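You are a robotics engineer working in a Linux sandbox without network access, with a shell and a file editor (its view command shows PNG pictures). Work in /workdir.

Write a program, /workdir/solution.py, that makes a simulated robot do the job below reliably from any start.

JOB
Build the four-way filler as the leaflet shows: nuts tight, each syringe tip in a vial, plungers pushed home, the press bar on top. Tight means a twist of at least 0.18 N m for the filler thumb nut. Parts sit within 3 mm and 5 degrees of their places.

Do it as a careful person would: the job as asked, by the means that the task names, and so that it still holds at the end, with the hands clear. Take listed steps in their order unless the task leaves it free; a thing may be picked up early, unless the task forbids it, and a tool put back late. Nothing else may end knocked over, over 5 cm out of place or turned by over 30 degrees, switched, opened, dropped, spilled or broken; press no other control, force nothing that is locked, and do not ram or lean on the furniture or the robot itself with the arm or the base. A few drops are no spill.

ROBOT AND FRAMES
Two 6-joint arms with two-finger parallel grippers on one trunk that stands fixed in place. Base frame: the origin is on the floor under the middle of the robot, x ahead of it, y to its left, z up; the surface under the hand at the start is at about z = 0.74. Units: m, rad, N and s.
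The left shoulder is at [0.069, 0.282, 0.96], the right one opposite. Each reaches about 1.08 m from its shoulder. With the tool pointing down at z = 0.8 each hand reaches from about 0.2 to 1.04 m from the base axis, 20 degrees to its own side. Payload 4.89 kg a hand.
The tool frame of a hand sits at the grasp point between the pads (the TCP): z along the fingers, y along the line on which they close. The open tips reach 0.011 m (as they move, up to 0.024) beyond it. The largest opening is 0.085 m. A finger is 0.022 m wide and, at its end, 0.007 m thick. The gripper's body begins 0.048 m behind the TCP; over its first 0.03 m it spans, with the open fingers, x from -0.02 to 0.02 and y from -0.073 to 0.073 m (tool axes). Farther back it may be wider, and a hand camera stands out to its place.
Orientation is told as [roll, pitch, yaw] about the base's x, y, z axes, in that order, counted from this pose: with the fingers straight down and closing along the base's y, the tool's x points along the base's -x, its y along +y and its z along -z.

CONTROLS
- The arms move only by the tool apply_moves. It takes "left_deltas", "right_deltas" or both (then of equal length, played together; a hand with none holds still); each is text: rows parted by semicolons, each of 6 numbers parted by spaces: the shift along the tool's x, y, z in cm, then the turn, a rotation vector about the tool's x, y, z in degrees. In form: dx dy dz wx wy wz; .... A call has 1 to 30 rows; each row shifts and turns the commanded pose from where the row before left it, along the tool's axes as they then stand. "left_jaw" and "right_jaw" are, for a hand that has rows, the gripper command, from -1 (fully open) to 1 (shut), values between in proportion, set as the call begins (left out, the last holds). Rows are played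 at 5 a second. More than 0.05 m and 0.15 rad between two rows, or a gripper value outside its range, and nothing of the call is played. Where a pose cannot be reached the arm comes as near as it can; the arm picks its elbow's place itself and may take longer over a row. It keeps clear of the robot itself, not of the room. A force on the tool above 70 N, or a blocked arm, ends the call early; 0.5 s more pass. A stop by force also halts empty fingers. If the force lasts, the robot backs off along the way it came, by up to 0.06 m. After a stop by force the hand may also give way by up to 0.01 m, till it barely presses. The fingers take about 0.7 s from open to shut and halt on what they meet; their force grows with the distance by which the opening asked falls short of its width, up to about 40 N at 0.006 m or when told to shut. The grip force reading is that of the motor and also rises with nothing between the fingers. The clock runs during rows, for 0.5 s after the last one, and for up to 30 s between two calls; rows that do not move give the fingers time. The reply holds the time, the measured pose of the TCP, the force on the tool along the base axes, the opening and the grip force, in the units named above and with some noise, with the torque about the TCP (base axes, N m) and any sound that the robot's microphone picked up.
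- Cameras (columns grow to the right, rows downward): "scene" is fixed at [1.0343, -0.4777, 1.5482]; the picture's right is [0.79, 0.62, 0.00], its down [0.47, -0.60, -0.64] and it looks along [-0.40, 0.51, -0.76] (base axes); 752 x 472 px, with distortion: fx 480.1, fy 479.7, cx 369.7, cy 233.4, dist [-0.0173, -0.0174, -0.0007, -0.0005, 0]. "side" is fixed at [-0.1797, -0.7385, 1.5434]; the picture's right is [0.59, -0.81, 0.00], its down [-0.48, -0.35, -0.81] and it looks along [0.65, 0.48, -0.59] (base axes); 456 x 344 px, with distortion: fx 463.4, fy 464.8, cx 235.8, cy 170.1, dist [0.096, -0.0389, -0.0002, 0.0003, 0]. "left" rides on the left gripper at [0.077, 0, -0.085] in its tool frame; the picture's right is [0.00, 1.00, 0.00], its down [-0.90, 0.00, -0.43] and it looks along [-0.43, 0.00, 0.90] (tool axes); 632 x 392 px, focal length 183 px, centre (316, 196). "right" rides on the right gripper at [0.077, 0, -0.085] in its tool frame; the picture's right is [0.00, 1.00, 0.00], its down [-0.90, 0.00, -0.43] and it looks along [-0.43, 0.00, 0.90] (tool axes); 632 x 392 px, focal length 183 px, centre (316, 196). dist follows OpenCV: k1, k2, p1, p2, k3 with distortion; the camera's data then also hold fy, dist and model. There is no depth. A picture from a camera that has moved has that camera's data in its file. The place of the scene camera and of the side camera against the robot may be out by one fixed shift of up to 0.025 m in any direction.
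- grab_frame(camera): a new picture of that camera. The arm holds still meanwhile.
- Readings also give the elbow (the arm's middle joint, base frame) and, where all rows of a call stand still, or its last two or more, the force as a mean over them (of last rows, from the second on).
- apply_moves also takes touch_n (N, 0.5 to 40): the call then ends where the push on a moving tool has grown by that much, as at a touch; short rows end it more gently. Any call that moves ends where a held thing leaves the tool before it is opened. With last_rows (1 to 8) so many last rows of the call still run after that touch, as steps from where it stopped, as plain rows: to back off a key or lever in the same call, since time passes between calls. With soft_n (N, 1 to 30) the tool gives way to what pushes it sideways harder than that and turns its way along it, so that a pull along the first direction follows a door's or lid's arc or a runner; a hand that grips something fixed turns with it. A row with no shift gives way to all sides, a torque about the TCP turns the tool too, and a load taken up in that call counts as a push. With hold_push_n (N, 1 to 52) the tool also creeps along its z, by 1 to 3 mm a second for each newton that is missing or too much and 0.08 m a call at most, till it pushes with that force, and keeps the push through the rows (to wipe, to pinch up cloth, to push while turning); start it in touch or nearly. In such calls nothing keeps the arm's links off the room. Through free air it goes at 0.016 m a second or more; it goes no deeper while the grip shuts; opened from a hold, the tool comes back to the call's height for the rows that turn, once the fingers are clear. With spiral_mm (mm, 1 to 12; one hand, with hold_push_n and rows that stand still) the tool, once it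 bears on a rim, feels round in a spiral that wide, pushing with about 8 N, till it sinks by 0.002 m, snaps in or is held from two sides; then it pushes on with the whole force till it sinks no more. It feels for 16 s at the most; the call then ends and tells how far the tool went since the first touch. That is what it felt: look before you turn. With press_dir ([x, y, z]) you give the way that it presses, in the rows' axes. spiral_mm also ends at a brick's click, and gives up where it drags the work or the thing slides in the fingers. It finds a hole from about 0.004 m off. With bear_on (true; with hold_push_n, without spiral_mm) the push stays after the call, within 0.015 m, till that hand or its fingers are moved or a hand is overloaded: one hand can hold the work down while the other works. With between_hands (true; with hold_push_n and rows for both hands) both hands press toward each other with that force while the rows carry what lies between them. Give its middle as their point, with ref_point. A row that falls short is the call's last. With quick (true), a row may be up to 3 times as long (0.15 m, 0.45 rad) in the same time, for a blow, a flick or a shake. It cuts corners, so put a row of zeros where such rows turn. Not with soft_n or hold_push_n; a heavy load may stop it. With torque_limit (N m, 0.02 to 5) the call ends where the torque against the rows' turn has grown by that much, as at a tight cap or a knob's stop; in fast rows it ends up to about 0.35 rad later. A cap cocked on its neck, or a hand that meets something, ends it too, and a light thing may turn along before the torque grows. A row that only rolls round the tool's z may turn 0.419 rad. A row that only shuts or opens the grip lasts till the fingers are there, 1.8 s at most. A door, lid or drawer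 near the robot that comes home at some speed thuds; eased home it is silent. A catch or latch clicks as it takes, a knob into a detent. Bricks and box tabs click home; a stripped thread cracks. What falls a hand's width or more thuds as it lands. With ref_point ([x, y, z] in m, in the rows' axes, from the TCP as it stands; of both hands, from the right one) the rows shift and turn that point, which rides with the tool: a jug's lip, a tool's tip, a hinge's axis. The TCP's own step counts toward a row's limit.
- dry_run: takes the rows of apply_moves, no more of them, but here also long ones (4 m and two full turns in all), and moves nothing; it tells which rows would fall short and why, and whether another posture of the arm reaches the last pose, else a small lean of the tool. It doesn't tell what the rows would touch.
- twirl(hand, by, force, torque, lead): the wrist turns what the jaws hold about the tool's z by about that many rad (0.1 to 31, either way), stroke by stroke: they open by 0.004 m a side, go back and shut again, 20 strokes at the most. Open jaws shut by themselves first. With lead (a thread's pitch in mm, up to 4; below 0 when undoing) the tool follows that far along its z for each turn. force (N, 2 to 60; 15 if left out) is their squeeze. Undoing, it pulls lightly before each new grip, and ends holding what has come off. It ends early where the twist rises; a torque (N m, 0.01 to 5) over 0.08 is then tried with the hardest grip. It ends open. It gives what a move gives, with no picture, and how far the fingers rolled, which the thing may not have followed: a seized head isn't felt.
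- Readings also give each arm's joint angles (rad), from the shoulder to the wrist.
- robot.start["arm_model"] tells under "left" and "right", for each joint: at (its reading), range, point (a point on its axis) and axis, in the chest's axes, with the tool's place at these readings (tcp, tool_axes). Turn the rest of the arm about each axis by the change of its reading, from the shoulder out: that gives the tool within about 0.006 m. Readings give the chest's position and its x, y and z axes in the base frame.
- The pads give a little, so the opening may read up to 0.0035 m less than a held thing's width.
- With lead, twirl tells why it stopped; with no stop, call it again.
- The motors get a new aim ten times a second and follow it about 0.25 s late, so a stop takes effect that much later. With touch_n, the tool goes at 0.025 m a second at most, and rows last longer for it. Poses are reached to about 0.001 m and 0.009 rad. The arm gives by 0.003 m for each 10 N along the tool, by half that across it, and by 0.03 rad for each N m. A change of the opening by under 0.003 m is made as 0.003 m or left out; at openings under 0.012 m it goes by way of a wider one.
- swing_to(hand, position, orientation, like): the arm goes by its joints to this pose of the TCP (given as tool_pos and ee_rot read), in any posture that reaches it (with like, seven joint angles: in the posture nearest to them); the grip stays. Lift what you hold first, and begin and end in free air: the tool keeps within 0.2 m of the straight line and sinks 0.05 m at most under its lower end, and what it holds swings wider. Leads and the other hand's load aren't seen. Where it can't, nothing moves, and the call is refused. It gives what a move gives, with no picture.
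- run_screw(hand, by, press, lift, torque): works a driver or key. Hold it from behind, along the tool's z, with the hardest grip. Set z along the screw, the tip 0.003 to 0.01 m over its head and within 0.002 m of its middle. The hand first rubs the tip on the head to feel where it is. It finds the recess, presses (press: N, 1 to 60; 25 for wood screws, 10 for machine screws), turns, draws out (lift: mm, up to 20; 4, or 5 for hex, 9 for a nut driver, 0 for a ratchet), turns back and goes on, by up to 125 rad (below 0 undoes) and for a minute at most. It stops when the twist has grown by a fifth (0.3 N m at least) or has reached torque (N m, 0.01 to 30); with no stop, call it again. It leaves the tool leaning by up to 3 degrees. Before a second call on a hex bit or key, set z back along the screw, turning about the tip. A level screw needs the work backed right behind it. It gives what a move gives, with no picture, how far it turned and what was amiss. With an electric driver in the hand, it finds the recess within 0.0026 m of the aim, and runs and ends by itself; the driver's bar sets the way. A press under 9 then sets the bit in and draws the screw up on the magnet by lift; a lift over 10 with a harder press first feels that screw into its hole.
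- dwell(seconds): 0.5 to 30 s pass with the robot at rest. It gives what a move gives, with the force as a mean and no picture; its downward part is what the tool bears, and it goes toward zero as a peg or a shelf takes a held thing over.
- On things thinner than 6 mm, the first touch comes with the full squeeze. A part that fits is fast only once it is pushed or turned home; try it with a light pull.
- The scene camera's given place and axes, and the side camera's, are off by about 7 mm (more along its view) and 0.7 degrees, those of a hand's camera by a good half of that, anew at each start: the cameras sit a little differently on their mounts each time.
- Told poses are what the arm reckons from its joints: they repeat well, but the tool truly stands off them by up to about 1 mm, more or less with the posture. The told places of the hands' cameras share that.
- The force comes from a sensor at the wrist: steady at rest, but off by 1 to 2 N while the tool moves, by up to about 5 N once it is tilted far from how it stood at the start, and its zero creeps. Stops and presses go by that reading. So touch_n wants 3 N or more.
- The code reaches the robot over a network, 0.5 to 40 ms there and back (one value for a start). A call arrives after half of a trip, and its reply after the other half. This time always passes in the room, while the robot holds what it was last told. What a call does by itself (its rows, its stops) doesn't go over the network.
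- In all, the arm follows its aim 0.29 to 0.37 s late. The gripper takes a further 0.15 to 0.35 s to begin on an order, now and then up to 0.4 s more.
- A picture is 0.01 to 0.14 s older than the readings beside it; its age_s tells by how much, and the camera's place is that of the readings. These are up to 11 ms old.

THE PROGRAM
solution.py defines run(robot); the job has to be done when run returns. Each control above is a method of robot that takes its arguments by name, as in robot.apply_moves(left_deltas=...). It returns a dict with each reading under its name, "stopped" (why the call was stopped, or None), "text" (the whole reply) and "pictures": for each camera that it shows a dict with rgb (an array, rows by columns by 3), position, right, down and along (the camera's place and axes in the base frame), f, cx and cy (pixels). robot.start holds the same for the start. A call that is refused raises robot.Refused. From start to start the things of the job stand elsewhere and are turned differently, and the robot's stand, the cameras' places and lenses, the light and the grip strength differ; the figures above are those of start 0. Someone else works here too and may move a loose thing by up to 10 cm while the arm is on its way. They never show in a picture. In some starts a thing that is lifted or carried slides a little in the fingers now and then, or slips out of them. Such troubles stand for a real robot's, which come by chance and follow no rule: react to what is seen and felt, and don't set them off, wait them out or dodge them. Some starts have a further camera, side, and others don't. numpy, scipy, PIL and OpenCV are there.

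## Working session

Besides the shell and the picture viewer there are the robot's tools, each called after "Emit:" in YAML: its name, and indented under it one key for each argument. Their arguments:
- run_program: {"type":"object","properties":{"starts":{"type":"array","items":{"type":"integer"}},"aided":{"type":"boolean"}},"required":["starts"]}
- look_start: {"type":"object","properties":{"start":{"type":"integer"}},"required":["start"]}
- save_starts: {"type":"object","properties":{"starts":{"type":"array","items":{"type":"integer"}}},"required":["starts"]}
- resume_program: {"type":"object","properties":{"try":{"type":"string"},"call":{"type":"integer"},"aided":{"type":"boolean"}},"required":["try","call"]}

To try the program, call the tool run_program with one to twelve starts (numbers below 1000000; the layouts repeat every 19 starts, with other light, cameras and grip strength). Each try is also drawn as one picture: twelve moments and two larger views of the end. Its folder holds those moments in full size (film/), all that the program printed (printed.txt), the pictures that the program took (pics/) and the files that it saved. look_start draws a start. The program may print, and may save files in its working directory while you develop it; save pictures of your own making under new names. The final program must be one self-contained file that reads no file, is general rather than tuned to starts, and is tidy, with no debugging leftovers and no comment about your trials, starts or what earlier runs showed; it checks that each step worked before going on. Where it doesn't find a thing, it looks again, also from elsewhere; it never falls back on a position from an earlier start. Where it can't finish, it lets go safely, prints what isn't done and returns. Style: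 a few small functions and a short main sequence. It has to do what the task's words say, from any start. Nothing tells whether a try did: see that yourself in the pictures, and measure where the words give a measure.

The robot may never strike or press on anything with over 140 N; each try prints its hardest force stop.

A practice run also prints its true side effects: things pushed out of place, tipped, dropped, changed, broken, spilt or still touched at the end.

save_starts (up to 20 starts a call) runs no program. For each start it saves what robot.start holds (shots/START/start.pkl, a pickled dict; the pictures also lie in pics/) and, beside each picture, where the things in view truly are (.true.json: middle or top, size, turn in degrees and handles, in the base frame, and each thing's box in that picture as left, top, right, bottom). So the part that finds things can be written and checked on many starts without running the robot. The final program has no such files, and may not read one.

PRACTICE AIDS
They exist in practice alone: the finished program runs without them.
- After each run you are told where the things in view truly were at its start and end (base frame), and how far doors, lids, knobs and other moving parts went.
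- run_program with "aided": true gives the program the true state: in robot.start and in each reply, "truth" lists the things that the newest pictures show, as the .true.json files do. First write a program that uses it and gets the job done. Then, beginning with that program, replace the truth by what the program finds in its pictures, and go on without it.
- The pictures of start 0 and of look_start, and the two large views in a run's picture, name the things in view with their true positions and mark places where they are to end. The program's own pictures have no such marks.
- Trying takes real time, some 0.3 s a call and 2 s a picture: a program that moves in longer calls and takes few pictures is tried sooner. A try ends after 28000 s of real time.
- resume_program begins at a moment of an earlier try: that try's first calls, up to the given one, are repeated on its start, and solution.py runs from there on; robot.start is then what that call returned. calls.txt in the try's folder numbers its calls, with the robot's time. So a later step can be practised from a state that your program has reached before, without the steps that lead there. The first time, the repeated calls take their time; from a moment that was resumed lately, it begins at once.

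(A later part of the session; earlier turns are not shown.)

View /workdir/tmp/o.png

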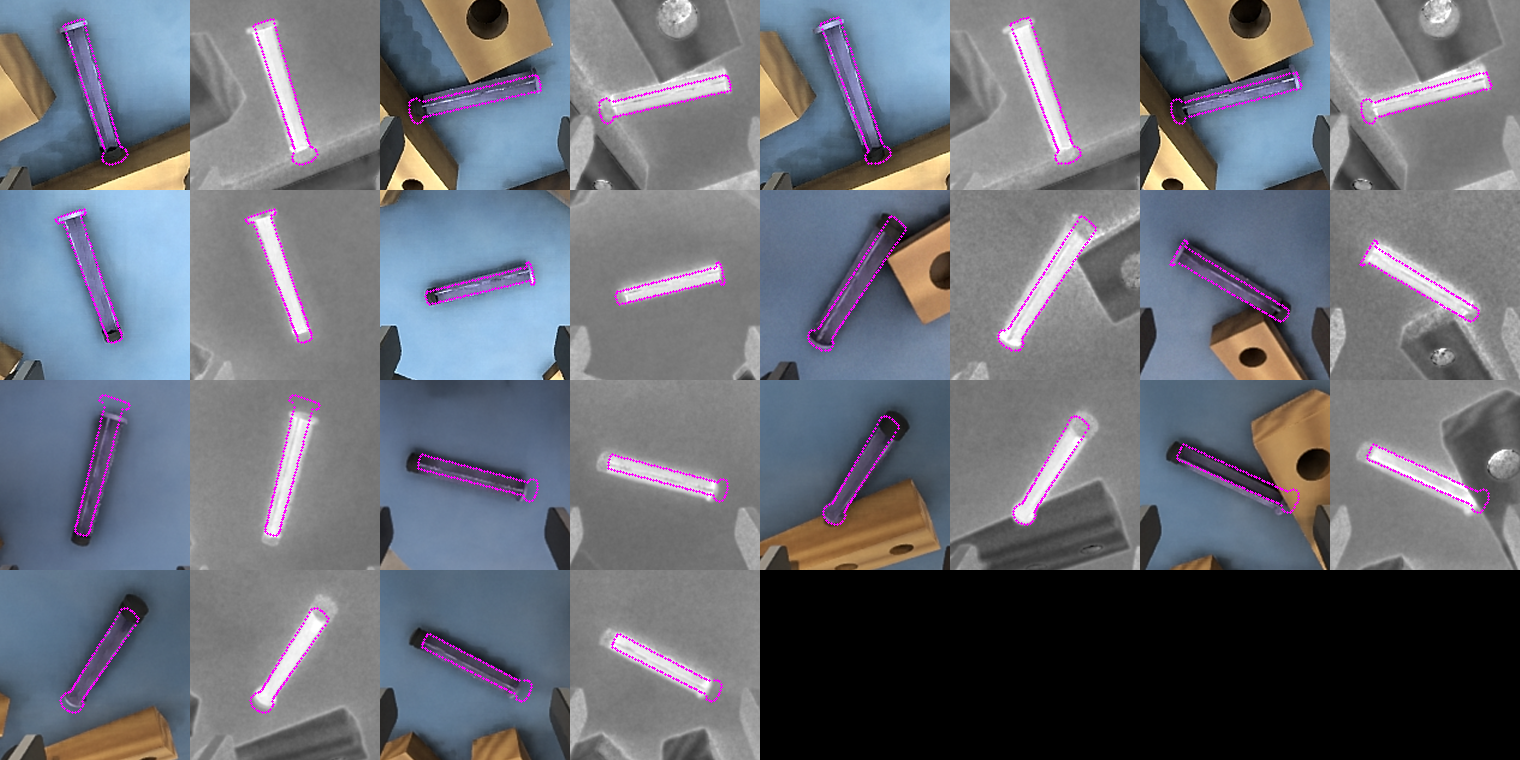

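```bash
cd /workdir && wc -l src/*.py && cat build.sh && cat src/a_motion.py src/b_shapes.py
```

```text
  189 src/a_motion.py
  142 src/b_shapes.py
  383 src/c_vision.py
  262 src/d_plan.py
  459 src/e_job.py
 1435 total
#!/bin/bash
# build.sh [debug]
cd /workdir
python3 - "$@" <<'P'
import glob,sys
s='\n\n'.join(open(f).read() for f in sorted(glob.glob('src/*.py')))
if len(sys.argv)>1: s+=open('tmp/debug.py').read()
compile(s,'solution.py','exec'); open('solution.py','w').write(s); print(len(s.split('\n')),'lines')
P
"""Builds the four-way filler.

The hand cameras find the parts, a planner picks a hand and a grasp for each,
and every part is felt into its seat and checked before the next one is fetched.
Lengths are in metres, angles in degrees, poses are 4 x 4 matrices in the base frame.
"""
from contextlib import suppress
from dataclasses import dataclass, field
from functools import lru_cache
from itertools import product

import cv2
import numpy as np
from numpy.linalg import inv, norm
from scipy import ndimage
from scipy.sparse.csgraph import shortest_path
from scipy.spatial.transform import Rotation

TABLE = 0.74
DOWN = np.diag([-1.0, 1.0, -1.0, 1.0])


class Setback(Exception):
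    """A step did not work out."""


# ------------------------------------------------------------------ poses

def frame(position=(0, 0, 0), yaw=0, pitch=0, roll=0):
    pose = np.eye(4)
    pose[:3, :3] = Rotation.from_euler("xyz", [roll, pitch, yaw], degrees=True).as_matrix()
    pose[:3, 3] = position
    return pose


def twist(step):
    """The pose made of a shift and a rotation vector (rad)."""
    pose = np.eye(4)
    pose[:3, :3] = cv2.Rodrigues(np.array(step[3:], float))[0]
    pose[:3, 3] = step[:3]
    return pose


def untwist(pose):
    return np.r_[pose[:3, 3], Rotation.from_matrix(pose[:3, :3]).as_rotvec()]


def shifted(pose, x=0.0, y=0.0, z=0.0):
    pose = pose.copy()
    pose[..., :3, 3] += (x, y, z)
    return pose


def carry(pose, points):
    return points @ np.swapaxes(pose[..., :3, :3], -1, -2) + pose[..., None, :3, 3]


def unit(vectors):
    return vectors / np.maximum(norm(vectors, axis=-1, keepdims=True), 1e-12)


def heading(pose):
    return np.degrees(np.arctan2(pose[1, 0], pose[0, 0]))


def lean(pose):
    return np.degrees(np.arccos(np.clip(pose[2, 2], -1, 1)))


def apart(a, b):
    return norm(a[:2, 3] - b[:2, 3])


def blend(old, new):
    """Halfway to a new estimate of a pose, or all the way where the thing has plainly moved."""
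    return new if apart(old, new) > 0.004 else old @ twist(untwist(inv(old) @ new) / 2)


# ------------------------------------------------------------------ arms

def posture(side, tools):
    """For tool poses: the arm's spare reach, the wrist's roll (rad) and points in its links."""
    along = tools[..., :3, 2]
    shoulder = np.array([0.06, 0.42 * side, 0.96])
    wrist = tools[..., :3, 3] - 0.242 * along
    x, y = np.moveaxis((wrist - shoulder)[..., :2], -1, 0)
    swing = np.arctan2(y, x) + side * np.arcsin(0.134 / np.maximum(np.hypot(x, y), 0.135))
    across = np.stack([-np.sin(swing), np.cos(swing), 0 * swing], -1)
    out = unit(np.cross(along, across))
    knuckle = wrist - 0.1 * out
    forearm = knuckle + side * 0.134 * across
    span = norm(forearm - shoulder, axis=-1, keepdims=True)
    ray = (forearm - shoulder) / span
    rise = np.sqrt(np.maximum(0.409 ** 2 - span ** 2 / 4, 0))
    elbow = (forearm + shoulder) / 2 + rise * np.cross(ray, across)
    camera_side = tools[..., :3, 0]
    roll = np.arctan2((camera_side * np.cross(along, out)).sum(-1), -(camera_side * out).sum(-1))
    links = [wrist, knuckle, (knuckle + forearm) / 2]
    links += [forearm + share * (elbow - forearm) for share in (0, 0.15, 0.3, 0.5)]
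    return np.minimum(0.808 - span[..., 0], span[..., 0] - 0.2), roll, np.stack(links, -2)


def overreach(side, tools):
    """How far tool poses lie beyond the arm's reach or the wrist's stop."""
    spare, roll, _ = posture(side, tools)
    return np.maximum(np.maximum(-spare, 0.1 * (abs(roll) - 2.95)), 0)


def between(side, start, goal, step):
    """Tool poses on the straight way to the goal; the wrist stays off its stop."""
    roll = posture(side, start)[1] - posture(side, goal)[1]
    rest = untwist(goal @ twist([0, 0, 0, 0, 0, -roll]) @ inv(start))[3:]
    way = goal[:3, 3] - start[:3, 3]
    count = int(np.ceil(max(norm(way) / step, (abs(roll) + norm(rest)) / (4 * step), 1) - 1e-6))
    shares = np.arange(1, count + 1)[:, None] / count
    poses = np.tile(np.eye(4), (count, 1, 1))
    poses[:, :3, :3] = (Rotation.from_rotvec(shares * rest).as_matrix() @ start[:3, :3]
                        @ Rotation.from_rotvec(shares * [0, 0, roll]).as_matrix())
    poses[:, :3, 3] = start[:3, 3] + shares * way
    return poses


class Hand:
    """One arm with its gripper and camera."""

    def __init__(self, robot, name):
        self.robot, self.name = robot, name
        self.side = 1 if name == "left" else -1
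        self.home = frame((0.4, 0.55 * self.side, 1.08)) @ DOWN
        self.eye = np.eye(4)                # correction of the camera's told place
        self.table_colour = np.float32([100, 120, 145])
        self.opening = 0.085
        self.load = self.hold = None        # the thing in the fingers and its pose in the tool frame
        self.origin = None                  # where that thing was taken from
        self.snapped = False
        self.read(robot.start)

    def read(self, reply):
        roll, pitch, yaw = np.degrees(reply[self.name + "_ee_rot"])
        self.aim = self.pose = frame(reply[self.name + "_tool_pos"], yaw, pitch, roll) @ DOWN
        self.gap = reply[self.name + "_finger_gap"]
        self.stopped = reply["stopped"] or ""
        self.snapped |= "heard: snap" in reply["text"]

    def call(self, control, **arguments):
        try:
            self.read(control(**arguments))
        except self.robot.Refused as refusal:
            raise Setback(f"the {self.name} arm refused a move: {refusal}") from refusal

    def play(self, poses, **feel):
        """Runs through tool poses; with a way to feel, only up to a touch."""
        for first in range(0, len(poses), 30):
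            chain = [self.aim, *poses[first:first + 30]]
            steps = [untwist(inv(a) @ b) for a, b in zip(chain, chain[1:])]
            rows = ";".join(" ".join(f"{v:.4f}" for v in np.r_[100 * s[:3], np.degrees(s[3:])]) for s in steps)
            jaw = float(np.clip(1 - self.opening / 0.0425, -1, 1))
            self.call(self.robot.apply_moves, **{self.name + "_deltas": rows, self.name + "_jaw": jaw}, **feel)
            if self.load and ("left the tool" in self.stopped or self.gap < 0.004):
                part, self.load = self.load, None
                part.pose = self.pose @ self.hold
                raise Setback(f"the {part.kind.name} slipped out of the fingers")
            if self.stopped and not feel:
                raise Setback(f"the {self.name} arm was stopped: {self.stopped}")
            if self.stopped:
                return
            miss = untwist(inv(chain[-1]) @ self.pose)
            if norm(miss[:3]) < 0.003 and norm(miss[3:]) < 0.03:
                self.aim = chain[-1] @ twist(0.25 * miss)

    def path(self, *stops, step=0.035):
        chain = [self.aim, *stops]
        return np.concatenate([between(self.side, a, b, step) for a, b in zip(chain, chain[1:])])

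    def move(self, *stops, step=0.035, **feel):
        self.play(self.path(*stops, step=step), **feel)

    def lower(self, goal, force, slow=0.006):
        """Goes down to the goal, slowly at the end; returns how far over it a touch has stopped it."""
        near = shifted(goal, z=np.clip(self.aim[2, 3] - goal[2, 3], 0, slow))
        self.play([*self.path(near, step=0.004), *between(self.side, near, goal, 0.001)], touch_n=force)
        return self.pose[2, 3] - goal[2, 3]

    def set_jaws(self, opening):
        self.opening = opening
        self.play([self.aim] * 2)

    def look(self):
        return View(self.robot.grab_frame(camera=self.name)["pictures"][self.name], self)
# ------------------------------------------------------------------ shapes

def prism(outline, low, high):
    """The corners of an upright convex solid, from millimetres."""
    return np.array([(x, y, z) for z in (low, high) for x, y in outline]) / 1000


def box(length, width, low, high, x=0):
    return prism([(x + i * length / 2, j * width / 2) for i, j in ((1, 1), (-1, 1), (-1, -1), (1, -1))], low, high)


def disc(diameter, low, high, x=0):
    angles = np.arange(16) * np.pi / 8
    return prism(np.c_[x + diameter / 2 * np.cos(angles), diameter / 2 * np.sin(angles)], low, high)


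def rounded(length, width, low, high):
    angles = (np.arange(16) + 0.5) * np.pi / 8
    ring = np.c_[np.cos(angles), np.sin(angles)]
    return prism(4 * ring + np.sign(ring) * (length / 2 - 4, width / 2 - 4), low, high)


def skin(solid, spacing):
    """Points spread over the surface of a prism."""
    low, high = np.split(solid, 2)
    around = np.r_[0, np.cumsum(norm(np.roll(low, -1, 0) - low, axis=1))]
    stations = np.linspace(0, around[-1], int(around[-1] / spacing) + 4)
    if len(low) < 8:
        stations = np.union1d(stations, around)
    ring = np.stack([np.interp(stations, around, np.r_[axis, axis[0]]) for axis in low.T], 1)
    rise = high[0] - low[0]
    wall = [ring + share * rise for share in np.linspace(0, 1, int(np.ceil(norm(rise) / spacing)) + 1)]
    face = (ring[::2] + low.mean(0)) / 2
    return np.vstack([*wall, face, face + rise])


def fingertip(gap):
    """How far the fingertips reach beyond the TCP."""
    return np.sqrt(0.0575 ** 2 - (gap / 2 - 0.0057) ** 2) - 0.0334


def gripper(gap):
    """The gripper's solids in the tool frame: those of both fingers, the palm and the camera."""
    y, z = 500 * gap, 1000 * fingertip(gap)
    finger = [([(y, z), (y + 7.5, z), (y + 7.5, z - 38), (y, z - 38)], 11),
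              ([(y + 7, z - 5), (y + 13, z - 6), (y + 14, z - 32), (y + 7, z - 32)], 9),
              ([(y + 7, z - 28), (y + 16, z - 28), (y + 32, z - 48), (y + 32, z - 58), (y + 7, z - 58)], 14),
              ([(y + 1, z - 39), (y + 15, z - 39), (21, -80), (7, -80)], 20),
              ([(y + 18, z - 48), (y + 32, z - 48), (y / 4 + 62, -66), (y / 4 + 62, -93), (30, -90)], 14)]
    solids = [prism(outline, -half, half)[:, [2, 0, 1]] * (1, sign, 1) for outline, half in finger for sign in (1, -1)]
    return solids + [disc(80, -200, -60), box(50, 48, -118, -72, x=77)]


def resting(kind, pitch, roll):
    """The pose of a thing that lies so tilted with its middle over the origin."""
    pose = frame(pitch=pitch, roll=roll)
    corners = carry(pose, kind.points)
    return shifted(pose, *-carry(pose, kind.solids[0]).mean(0)[:2], -corners[:, 2].min())


def pinch(width, z, x=0, yaw=0, roll=0):
    """A place to hold a thing, from millimetres: the pads close along the y axis of this frame."""
    return frame((x / 1000, 0, z / 1000), yaw, roll=roll), width / 1000


@dataclass(eq=False)
class Kind:
    """A kind of thing. Its frame has the origin under the middle of its foot and x along the filler."""
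    name: str
    colour: str
    solids: list                                # its shape, as far as it has that colour
    extras: list = field(default_factory=list)  # the rest of its shape
    holes: list = field(default_factory=list)
    mark: tuple = None                          # what tells its ends apart: a colour, points on it and points beside it
    turns: int = 2                              # headings in which it is the same
    shelf: float = 0.0                          # height over the table at which it stands when supplied
    falls: tuple = ()                           # (pitch, roll) of the other ways in which it can lie
    rests: tuple = ()                           # (pitch, roll) in which it may be set down for a new grip
    pinches: tuple = ()                         # where to hold it to mount it
    spares: tuple = ()                          # where else to hold it, only to lay it better
    bite: float = 0.008                         # how far the fingertips should go beyond a pinch
    slide: float = 0.005                        # how far it may slide in the fingers, to be left free under it
    places: tuple = (0,)                        # its seats along the base (mm)
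    level: float = 0.0                          # height of its foot in the seat
    entry: float = 0.0                          # depth of the seat
    play: float = 0.001                         # how far beside the seat it still finds in

    @property
    def points(self):
        return np.vstack(self.solids + self.extras)


@dataclass(eq=False)
class Thing:
    kind: Kind
    pose: np.ndarray
    seat: np.ndarray = None                     # its pose on the base, once it is in its seat
    done: bool = False

    @property
    def middle(self):
        return carry(self.pose, self.kind.solids[0]).mean(0)


ROW = (-60, -20, 20, 60)
ENDS = (-105, 105)
LEAFLET = Kind("leaflet", "white", [prism([(0, 2), (152, 266), (154, 266), (2, 2)], -214, 214)[:, [0, 2, 1]]])
BASE = Kind("base", "walnut", [box(260, 96, 0, 22)],
            holes=[disc(19.2, 22, 22, x) for x in ROW] + [box(13, 51, 22, 22, x) for x in ENDS],
            pinches=(pinch(18.5, 19.5, 120.7, 90), pinch(18.5, 19.5, 120.7, -90)), bite=0.003)
VIAL = Kind("vial", "glass", [disc(18, 0, 54), disc(14, 54, 66)],
            mark=("glass", disc(10, 56, 64), disc(60, 56, 64)), turns=24,
            falls=((90, 0),), rests=((0, 0), (90, 0)), pinches=(pinch(18, 38),), spares=(pinch(18, 12),),
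            bite=0.016, slide=0.018, places=ROW, level=0.006, entry=0.016, play=0.0008)
UPRIGHT = Kind("upright", "red", [box(12, 50, 0, 135)], [disc(6, 135, 157)],
               mark=("steel", disc(1, 143, 152), disc(26, 144, 152)),
               shelf=0.006, falls=((90, 0), (0, 90)), rests=((0, 0), (90, 0)),
               pinches=(pinch(12, 120, yaw=90), pinch(50, 120)), bite=0.016, slide=0.022,
               spares=(pinch(12, 70, yaw=90), pinch(50, 70), pinch(12, 25, yaw=90), pinch(50, 25)),
               places=ENDS, level=0.006, entry=0.016, play=0.0006)
PLATE = Kind("plate", "white", [box(244, 44, 0, 8)], holes=[disc(18.5, 0, 8, x) for x in ROW],
             shelf=0.016, rests=((0, 0),), pinches=(pinch(44, 4), pinch(44, 4, 20)),
             level=0.141, entry=0.022, play=0.0008)
NUT = Kind("nut", "brass", [disc(26, 7, 16), disc(13, 0, 7)], holes=[disc(6, 16, 16), disc(6, 0, 0)], turns=24,
           falls=((47, 0), (90, 0), (180, 0)), rests=((0, 0), (90, 0), (180, 0)), pinches=(pinch(26, 11.5),),
           places=ENDS, level=0.155, entry=0.008, play=0.0013)
BARREL = Kind("barrel", "white", [disc(17.4, 10, 84), rounded(21, 29, 84, 86), disc(4, 0, 10)],
              shelf=0.006, falls=((88, 0), (0, 85)), rests=((88, 0), (0, 85)),
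              spares=tuple(pinch(17.4, z, yaw=yaw) for z in (55, 22) for yaw in range(0, 180, 30)),
              pinches=(pinch(29, 85), pinch(21, 85, yaw=90)), places=ROW, level=0.065, entry=0.074, play=0.0008)
PLUNGER = Kind("plunger", "purple", [disc(11, 0, 87), disc(18, 87, 89.5)],
               mark=("black", disc(8, 2, 4), disc(40, 2, 4)), turns=24,
               shelf=0.006, falls=((88, 0),), rests=((88, 0),), pinches=(pinch(18, 88),), bite=0.016,
               spares=(pinch(11, 55), pinch(11, 20)),
               places=ROW, level=0.0755, entry=0.0755, play=0.0012)
BAR = Kind("bar", "green", [box(156, 30, 0, 18)], mark=("white", box(30, 1, 18, 18), box(30, 20, 18, 18)),
           shelf=0.008, falls=((0, 90), (0, 180)), rests=((0, 0), (0, 90), (0, 180), (90, 0)),
           pinches=(pinch(30, 9), pinch(30, 9, 35), pinch(18, 9, 35, roll=90), pinch(18, 9, 35, roll=-90)),
           level=0.16, entry=0.005, play=0.0007)
FLANGE = Kind("flange", "milky", [rounded(21, 29, 86, 86)])
THUMB = Kind("thumb rest", "purple", [disc(10, 86, 98), disc(18, 98, 100)])
PARTS = (VIAL, UPRIGHT, PLATE, NUT, BARREL, PLUNGER, BAR)
```

```bash
cd /workdir && cat src/c_vision.py
```

```text
# ------------------------------------------------------------------ seeing

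def ramp(value, zero, one):
    return np.clip((value - zero) / (one - zero), 0, 1)


def fill(mask, points, value):
    hull = cv2.convexHull(np.clip(points, -5000, 5000).astype(np.float32))
    cv2.fillConvexPoly(mask, np.round(hull * 8).astype(np.int32), value, shift=3)


CONTRASTS = {"walnut": (1, 0, -1), "red": (1, -1.5, 0.5), "white": (0.3, 0, 0.4), "glass": (1.5, 1, 0.5),
             "milky": (-1.3, 0, 2.3)}
HUES = {"green": [(-1, 2, -1)], "purple": [(1.5, -3.2, 1.5)], "brass": [(0, 2, -2), (-2, 4, -2)]}


class View:
    """A picture of a hand's camera, with its colours taken relative to those of the table."""

    def __init__(self, picture, hand):
        self.hand, self.mounted = hand, np.eye(4)
        self.mounted[:3] = np.array([picture[key] for key in ("right", "down", "along", "position")]).T
        self.lens = np.array([[picture["f"], 0, picture["cx"]], [0, picture["f"], picture["cy"]], [0, 0, 1]])
        self.clear = np.pad(np.ones(np.subtract(picture["rgb"].shape[:2], 6), np.uint8), 3)
        for solid in gripper(hand.gap)[:-1]:
            fill(self.clear, self.project(carry(hand.pose, solid))[0], 0)
        rgb = picture["rgb"].astype(np.float32) + 4
        red, green, blue = cv2.split(rgb)
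        table = (blue > 1.2 * red) & (green > 1.05 * red) & (blue > 60)
        if table.sum() > 3000:
            hand.table_colour = np.median(rgb[table], axis=0)
        self.tone = cv2.GaussianBlur(rgb / hand.table_colour, (0, 0), 0.6)
        self.cover([])

    @property
    def camera(self):
        return self.mounted @ self.hand.eye

    def project(self, points):
        local = carry(inv(self.camera), points)
        local[:, 2] = np.maximum(local[:, 2], 0.01)
        return (local @ self.lens.T)[:, :2] / local[:, 2:], local

    def mask(self, things):
        """Where things are in the picture."""
        mask = np.zeros_like(self.clear)
        for thing in things:
            for solid in thing.kind.solids + thing.kind.extras:
                pixels, local = self.project(carry(thing.pose, solid))
                if local[:, 2].max() > 0.02:
                    fill(mask, pixels, 1)
        return cv2.dilate(mask, np.ones((7, 7)))

    def cover(self, things, board=None):
        """Leaves these things, which are accounted for, out of further searches, save the one to be searched on."""
        self.known = self.mask(thing for thing in things if thing is not board)
        self.board, self.maps = self.mask(thing for thing in things if thing is board), {}

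    def hide(self, things):
        """Keeps the outlines of things in front out of further fits."""
        self.clear &= 1 - self.mask(things)

    def contrast(self, colour):
        """A picture that is brighter on things of this colour than around them."""
        if colour in CONTRASTS:
            return self.tone @ np.float32(CONTRASTS[colour])
        hue = 0.8 * np.tanh(np.log(self.tone) @ np.float32(HUES[colour]).T).mean(-1)
        if colour != "brass":
            return hue
        light, patch = self.tone[..., 1], np.ones((21, 21))
        bore = 1 - light / cv2.morphologyEx(light, cv2.MORPH_CLOSE, patch)
        return hue - 2 * bore * cv2.erode(cv2.morphologyEx(np.uint8(hue > 0.2), cv2.MORPH_CLOSE, patch), np.ones((7, 7)))

    def likeness(self, colour):
        """How much each pixel looks like the colour, and whether it can tell."""
        if colour not in self.maps:
            red, light, blue = cv2.split(np.log(self.tone))
            warm, lime = red - light, light - blue
            knows = np.float32(self.clear if colour == "steel" else self.clear > self.known)
            if colour == "glass":
                rim = self.contrast("glass")
                rim -= cv2.morphologyEx(rim, cv2.MORPH_OPEN, np.ones((9, 9)))
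                like = ramp(cv2.GaussianBlur(rim, (0, 0), 1.2), 0.05, 0.4) * ramp(red - blue, 0.85, 0.55)
                other = (abs(warm - 0.05) > 0.17) | (abs(lime - 0.05) > 0.2) | (light < -0.6)
                knows *= cv2.dilate(np.uint8(other), np.ones((5, 5))) <= self.board
            else:
                white = ramp(light, 0.15, 0.45) * ramp(np.hypot(warm - 0.15, lime - 0.18), 0.3, 0.2)
                wood = ramp(np.minimum(warm, lime), 0.2, 0.33) * ramp(warm, 0.8, 0.65)
                like = {"white": white, "wood": wood, "walnut": wood * ramp(light, 0.3, 0),
                        "red": ramp(warm, 0.65, 0.85), "green": ramp(warm, -0.05, -0.2) * ramp(lime, 0.15, 0.3),
                        "purple": ramp(warm - lime, 0.1, 0.22) * ramp(lime, 0.1, 0),
                        "brass": np.maximum(ramp(lime - warm, 0.25, 0.45) * ramp(warm, 0.05, 0.15), 0.6 * white),
                        "steel": ramp(np.hypot(warm - 0.22, lime - 0.19), 0.2, 0.12),
                        "black": ramp(light, -0.8, -1.2), "table": ramp(np.hypot(warm, lime), 0.2, 0.1)}[colour]
            self.maps[colour] = np.dstack([like * knows, knows]).astype(np.float32)
        return self.maps[colour]


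CELL = 0.002
CORNER = np.array([0.3, -0.8])
GRID = (800, 500)
PLACES = CORNER + CELL * np.dstack(np.meshgrid(np.arange(GRID[1]), np.arange(GRID[0])))
REMOTE = np.hypot(PLACES[..., 0] - 0.06, abs(PLACES[..., 1]) - 0.42)    # distance from the nearer shoulder
IN_REACH = REMOTE < 1.08


def cells(points):
    return (points[..., :2] - CORNER) / CELL


def sweep(views, colour, heights):
    """A map of the table: the share of the views that show the colour at these heights."""
    shares, pictures = [], [view.likeness(colour) for view in views]
    for z in heights:
        plane = np.array([[CELL, 0, CORNER[0]], [0, CELL, CORNER[1]], [0, 0, z], [0, 0, 1]])
        total = np.zeros((*GRID, 2), np.float32)
        for view, picture in zip(views, pictures):
            warp = view.lens @ (inv(view.camera) @ plane)[:3]
            total += cv2.warpPerspective(picture, warp, GRID[::-1], flags=cv2.INTER_LINEAR | cv2.WARP_INVERSE_MAP)
        shares.append(total[..., 0] / (total[..., 1] + 0.5))
    return np.mean(shares, axis=0)


def footprints(chart, size, count, area):
    """The places in an area, and the headings, at which a patch of this size stands out most in a map."""
    reach = int(np.hypot(*size) / 2 / CELL) + 8
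    y, x = np.mgrid[-reach:reach + 1, -reach:reach + 1] * CELL
    yaws = np.arange(0, 180, 180 if size[0] == size[1] else 6)
    scores = []
    for yaw in np.radians(yaws):
        outside = np.maximum(abs(x * np.cos(yaw) + y * np.sin(yaw)) - size[0] / 2,
                             abs(y * np.cos(yaw) - x * np.sin(yaw)) - size[1] / 2)
        patch, ring = outside < 0, (outside > 0.004) & (outside < 0.013)
        scores.append(cv2.filter2D(chart, -1, np.float32(patch / patch.sum() - ring / ring.sum())))
    best, turn = np.max(scores, axis=0), np.argmax(scores, axis=0)
    rows, columns = np.nonzero((best == cv2.dilate(best, np.ones((9, 9)))) & (best > 0.04) & area)
    peaks = sorted(zip(best[rows, columns], columns, rows), reverse=True)[:count]
    return [(score, PLACES[j, i], yaws[turn[j, i]]) for score, i, j in peaks]


def rim(view, pose, solid):
    """Points along the outline of a convex solid in a view, their outward normals, and the outline's sides."""
    pixels = view.project(carry(pose, solid))[0].astype(np.float32)
    order = cv2.convexHull(pixels, returnPoints=False)[:, 0]
    sides = pixels[np.roll(order, -1)] - pixels[order]
    around = np.r_[0, np.cumsum(norm(sides, axis=1))]
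    count = int(np.clip(around[-1] / 2.5, 8, 120))
    place = np.interp((np.arange(count) + 0.5) / count * around[-1], around, np.arange(len(around)))
    side, share = np.minimum(place.astype(int), len(order) - 1), place[:, None] % 1
    outward = unit(sides[:, ::-1] * (1, -1))
    points = solid[order[side]] * (1 - share) + solid[np.roll(order, -1)[side]] * share
    return points, outward[side], (outward, (pixels[order] * outward).sum(1))


def outline(view, kind, pose):
    """Points of a thing on its outline in a view: in its frame, their outward normals, pixels and camera frame."""
    rims = [rim(view, pose, solid) for solid in kind.solids]
    points, normals = [], []
    for some, outward, own in rims:
        pixels = view.project(carry(pose, some))[0]
        keep = np.ones(len(some), bool)
        for _, _, sides in rims:
            keep &= ((pixels @ sides[0].T - sides[1]).max(1) > 0.5) | (sides is own)
        points.append(some[keep])
        normals.append(outward[keep])
    for hole in kind.holes:
        low, high = np.split(hole, 2)
        if ((inv(pose) @ view.camera)[2, 3] - high[0, 2]) * (1 if high[0, 2] else -1) < 0.025:
            continue
        some, outward, _ = rim(view, pose, high)
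        far_end, mouth = view.project(carry(pose, np.array([low.mean(0), high.mean(0)])))[0]
        sheer = outward @ (far_end - mouth) > -1e-6
        points.append(some[sheer])
        normals.append(-outward[sheer])
    points, normals = np.vstack(points), np.vstack(normals)
    pixels, local = view.project(carry(pose, points))
    column, row = np.round(np.clip(pixels, 0, np.array(view.clear.shape[::-1]) - 1)).astype(int).T
    keep = (view.clear[row, column] > 0) & (local[:, 2] > 0.03)
    return points[keep], normals[keep], pixels[keep], local[keep]


def edges(image, pixels, normals, reach):
    """How far along each normal the picture falls most steeply, and how steeply."""
    steps = np.arange(-reach - 1, reach + 1.1, 0.5)
    samples = np.float32(pixels[:, None] + normals[:, None] * steps[:, None])
    profile = cv2.remap(image, samples[..., 0], samples[..., 1], cv2.INTER_CUBIC, borderMode=cv2.BORDER_REPLICATE)
    fall, steps = profile[:, :-2] - profile[:, 2:], steps[1:-1]
    peak = np.argmax((fall * np.exp(-0.5 * (steps / reach) ** 2))[:, 1:-1], axis=1) + 1
    before, at, after = (fall[np.arange(len(peak)), peak + i] for i in (-1, 0, 1))
    return steps[peak] + np.clip(0.25 * (before - after) / np.minimum(before - 2 * at + after, -1e-6), -1, 1), at


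def fit(views, kind, start, spread, axes=None, reach=5, floor=0.0, hands=()):
    """Moves the thing's outline onto the edges in the views, and with it the cameras of the given hands.

    spread tells how far the start may be off along and about the axes (m, rad).
    Returns the pose and the share of the outline that lies on edges.
    """
    images = [view.contrast(kind.colour) for view in views]
    prior = np.r_[spread, 0.4, [0.004, 0.004, 0.004, 0.008, 0.008, 0.008] * len(hands)] ** -2.0
    first = axes = frame(Thing(kind, start).middle) if axes is None else axes
    inner, pose, swell, support = inv(axes) @ start, start, 0.0, 0.0
    for width in np.maximum(reach * 0.75 ** np.arange(10), 2):
        slopes, misses, strengths = [], [], []
        for view, image in zip(views, images):
            points, normals, pixels, local = outline(view, kind, pose)
            above = carry(pose, points)[:, 2] >= floor
            if above.sum() < 4:
                continue
            points, normals, pixels, local = points[above], normals[above], pixels[above], local[above]
            miss, strength = edges(image, pixels, normals, width)
            push = np.c_[normals, -(normals * local[:, :2]).sum(1) / local[:, 2]] * view.lens[0, 0] / local[:, 2:]
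            own = push @ (inv(view.camera) @ axes)[:3, :3]
            eyes = [-np.c_[push, np.cross(local, push)] * (view.hand is hand) for hand in hands]
            slopes.append(np.hstack([own, np.cross(carry(inner, points), own), np.ones((len(own), 1)), *eyes]))
            misses.append(miss - swell)
            strengths.append(strength)
        if not slopes:
            return start, 0.0
        slopes, misses, strengths = np.vstack(slopes), np.concatenate(misses), np.concatenate(strengths)
        trust = ramp(strengths, 0.03, 0.12)
        state = np.r_[untwist(inv(first) @ axes), swell, np.ravel([untwist(hand.eye) for hand in hands])]
        step = np.zeros(len(state))
        for _ in range(4):
            weighted = slopes.T * trust / (0.3 + ((misses - slopes @ step) / (0.35 * width)) ** 2)
            step = np.linalg.solve(weighted @ slopes + np.diag(prior), weighted @ misses - prior * state)
        axes, swell = axes @ twist(step[:6]), swell + step[6]
        pose = axes @ inner
        for hand, change in zip(hands, step[7:].reshape(-1, 6)):
            hand.eye = hand.eye @ twist(change)
        support = np.mean(trust * (abs(misses - slopes @ step) < 1))
    return pose, support


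LEVEL = (0.01, 0.01, 1e-5, 1e-5, 1e-5, 0.1)
FLAT = (0.01, 0.01, 0.01, 1e-5, 1e-5, 0.1)
ANYHOW = (0.01, 0.01, 0.01, 0.2, 0.2, 0.2)
SEATED = (0.001, 0.001, 1e-5, 1e-5, 1e-5, 0.3)
IN_HAND = (0.001, 0.0002, 0.001, 0.002, 0.03, 0.002)


def best_views(views, pose, count=7):
    """The views that show a place from nearest."""
    def distance(view):
        pixels, local = view.project(pose[None, :3, 3])
        column, row = np.clip(pixels[0], 0, np.array(view.clear.shape[::-1]) - 1).astype(int)
        return norm(local) + 1 - view.clear[row, column]
    return sorted(views, key=distance)[:count]


def find_table(views):
    """Maps of the table's top and of the part of it that is bare."""
    bare = sweep(views, "table", [TABLE])
    top = np.zeros(GRID, np.uint8)
    fill(top, np.argwhere(cv2.erode(np.uint8(bare > 0.5), np.ones((5, 5))))[:, ::-1], 1)
    return top, bare


def find_leaflet(views, top, bare):
    _, middle, yaw = footprints(top * (1 - bare), (0.22, 0.43), 1, top > 0)[0]
    starts = [frame((*middle, TABLE), (yaw + 90) % 180 - 90) @ frame((x, 0, 0)) for x in (-0.11, -0.14, -0.17)]
    for _ in range(2):
        fits = [fit(views, LEAFLET, start, (0.03, 0.02, 1e-5, 1e-5, 1e-5, 0.1), reach=14) for start in starts]
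        starts = [max(fits, key=lambda one: one[1])[0]]
    return Thing(LEAFLET, starts[0])


def find_racks(views):
    """A height map of the wooden racks."""
    heights = np.full(GRID, TABLE, np.float32)
    for z in TABLE + np.arange(0.004, 0.033, 0.007):
        heights[cv2.morphologyEx(sweep(views, "wood", [z]), cv2.MORPH_OPEN, np.ones((3, 3))) > 0.7] = z + 0.002
    return heights


def showing(views, colour, pixels):
    """How much the views show a colour at these pixels of each."""
    total = np.zeros(2)
    for view, some in zip(views, map(np.float32, pixels)):
        if len(some):
            total += cv2.remap(view.likeness(colour), some[:, :1], some[:, 1:], cv2.INTER_LINEAR).mean((0, 1))
    return total[0] / (total[1] + 0.15 * len(views))


def marked(views, kind, pose):
    """How plainly a thing's mark shows; the bar's stripe counts against the pose where it should show and does not."""
    views = [view for view in views if kind is not BAR or (inv(pose) @ view.camera)[2, 3] > 0.05]
    if not (kind.mark and views):
        return 0.0
    colour, *sets = kind.mark
    on, beside = (showing(views, colour, [view.project(carry(pose, points))[0] for view in views]) for points in sets)
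    return on - beside - 0.2 * (kind is BAR)


def plainness(views, kind, pose):
    """How plainly a thing's colour fills its outline and its mark shows."""
    rims = [outline(view, kind, pose)[1:3] for view in views]
    inside, outside = (showing(views, kind.colour, [pixels + out * normals for normals, pixels in rims]) for out in (-2, 4))
    return inside - outside + 0.3 * marked(views, kind, pose)


def standing(kind, pose):
    """Whether a thing stands so that only its place and heading are unknown."""
    return kind in (BASE, VIAL, UPRIGHT, BARREL, PLUNGER) and lean(pose) < 1


def settled(kind, pose):
    """The pose turned about the thing's foot into the nearest way in which it can lie on a level top."""
    ups = [(frame(pitch=pitch, roll=roll) @ frame(yaw=360 * turn / kind.turns))[2, :3]
           for (pitch, roll), turn in product([(0, 0), *kind.falls, *kind.rests], range(kind.turns))]
    turn = np.cross(pose[:3, :3] @ max(ups, key=pose[2, :3].dot), (0, 0, 1))
    return frame(pose[:3, 3]) @ twist([0, 0, 0, *unit(turn) * np.arcsin(norm(turn))]) @ shifted(pose, *-pose[:3, 3])


def hover(kind, pose):
    """How high a thing's lowest point is over the table."""
    return carry(pose, kind.points)[:, 2].min() - TABLE


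def refine(views, kind, start, level=False):
    """Fits a thing that stands in its rack or on the table, or lies anyhow; returns a score and its pose."""
    views = best_views(views, start)
    if level or standing(kind, start):
        pose, support = fit(views, kind, start, LEVEL, floor=(TABLE + 5 * kind.shelf) * standing(kind, start))
    else:
        free = fit(views, kind, start, ANYHOW)
        flat = fit(views, kind, settled(kind, free[0]), FLAT)
        doubt = 0.04 if kind is not NUT else 0.15 if hover(kind, flat[0]) < 0.003 else -0.03
        pose, support = flat if flat[1] > free[1] - doubt else free
        if kind in (UPRIGHT, BAR):
            flipped = pose @ frame(2 * kind.solids[0].mean(0), roll=180)
            pose = max(pose, flipped, key=lambda one: marked(views, kind, one))
    odd = ramp(hover(kind, pose), -0.003, -0.015) + 0.2 * ramp(hover(kind, pose) - kind.shelf, 0.002, 0.007)
    return support + plainness(views, kind, pose) - odd, pose


def in_seat(views, kind, pose):
    """Whether close views show a part in this pose on the filler."""
    if kind is BARREL:
        filled = showing(views, "white", [view.project(carry(pose, disc(10, 84, 84)))[0] for view in views])
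        return filled + fit(views, FLANGE, pose, SEATED, reach=4)[1] > 0.45
    found, support = fit(views, kind, pose, FLAT, floor=pose[2, 3] + kind.entry * standing(kind, pose))
    upside_down = kind is BAR and marked(views, kind, pose) < 0
    return support > 0.5 and norm(untwist(inv(pose) @ found)[:3]) < 0.004 and not upside_down


def flange_turn(views, pose):
    """How far the flange of a filled syringe is turned from this pose of its barrel."""
    for view in views:
        view.hide([Thing(THUMB, pose)])
    fits = [fit(views, FLANGE, pose @ frame(yaw=yaw), SEATED, reach=4) for yaw in range(0, 180, 20)]
    return (heading(inv(pose) @ max(fits, key=lambda one: one[1])[0]) + 90) % 180 - 90


def around(thing, margin):
    """The area of the table's map that lies so near a thing."""
    area = np.ones(GRID, np.uint8)
    fill(area, cells(carry(thing.pose, thing.kind.points)), 0)
    return CELL * cv2.distanceTransform(area, cv2.DIST_L2, 3) < margin


def search(views, kind, count, area=IN_REACH, floor=None):
    """Candidates (score, pose) for things of a kind, as they are supplied or else fallen on a floor of this height."""
    found = []
    for (pitch, roll), floor in [((0, 0), kind.shelf)] if floor is None else product([(0, 0), *kind.falls], [floor]):
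        rest = resting(kind, pitch, roll)
        size = np.ptp(carry(rest, kind.solids[0]), axis=0)[:2].round(4)
        height = carry(rest, np.vstack(kind.solids))[:, 2].max()
        chart = sweep(views, kind.colour, TABLE + floor + np.linspace(0.4, 1, 4) * height)
        for _, middle, yaw in footprints(chart, size, count + 3, area):
            turns = (0, 180) if pitch or roll else (0, 45, 90, 135) if kind is BARREL else (0,)
            found += [refine(views, kind, frame((*middle, TABLE + floor), yaw + turn) @ rest) for turn in turns]
    return found


def likeliest(kind, found, count, phantoms):
    """The best of the candidates that are plain enough and overlap neither each other nor a phantom."""
    things, phantoms = [], [thing for thing in phantoms if thing.kind is kind]
    for score, pose in sorted(found, key=lambda one: -one[0]):
        thing = Thing(kind, pose)
        if score > 0.6 and all(norm(thing.middle - other.middle) > 0.017 for other in things + phantoms):
            things.append(thing)
    return things[:count]
```

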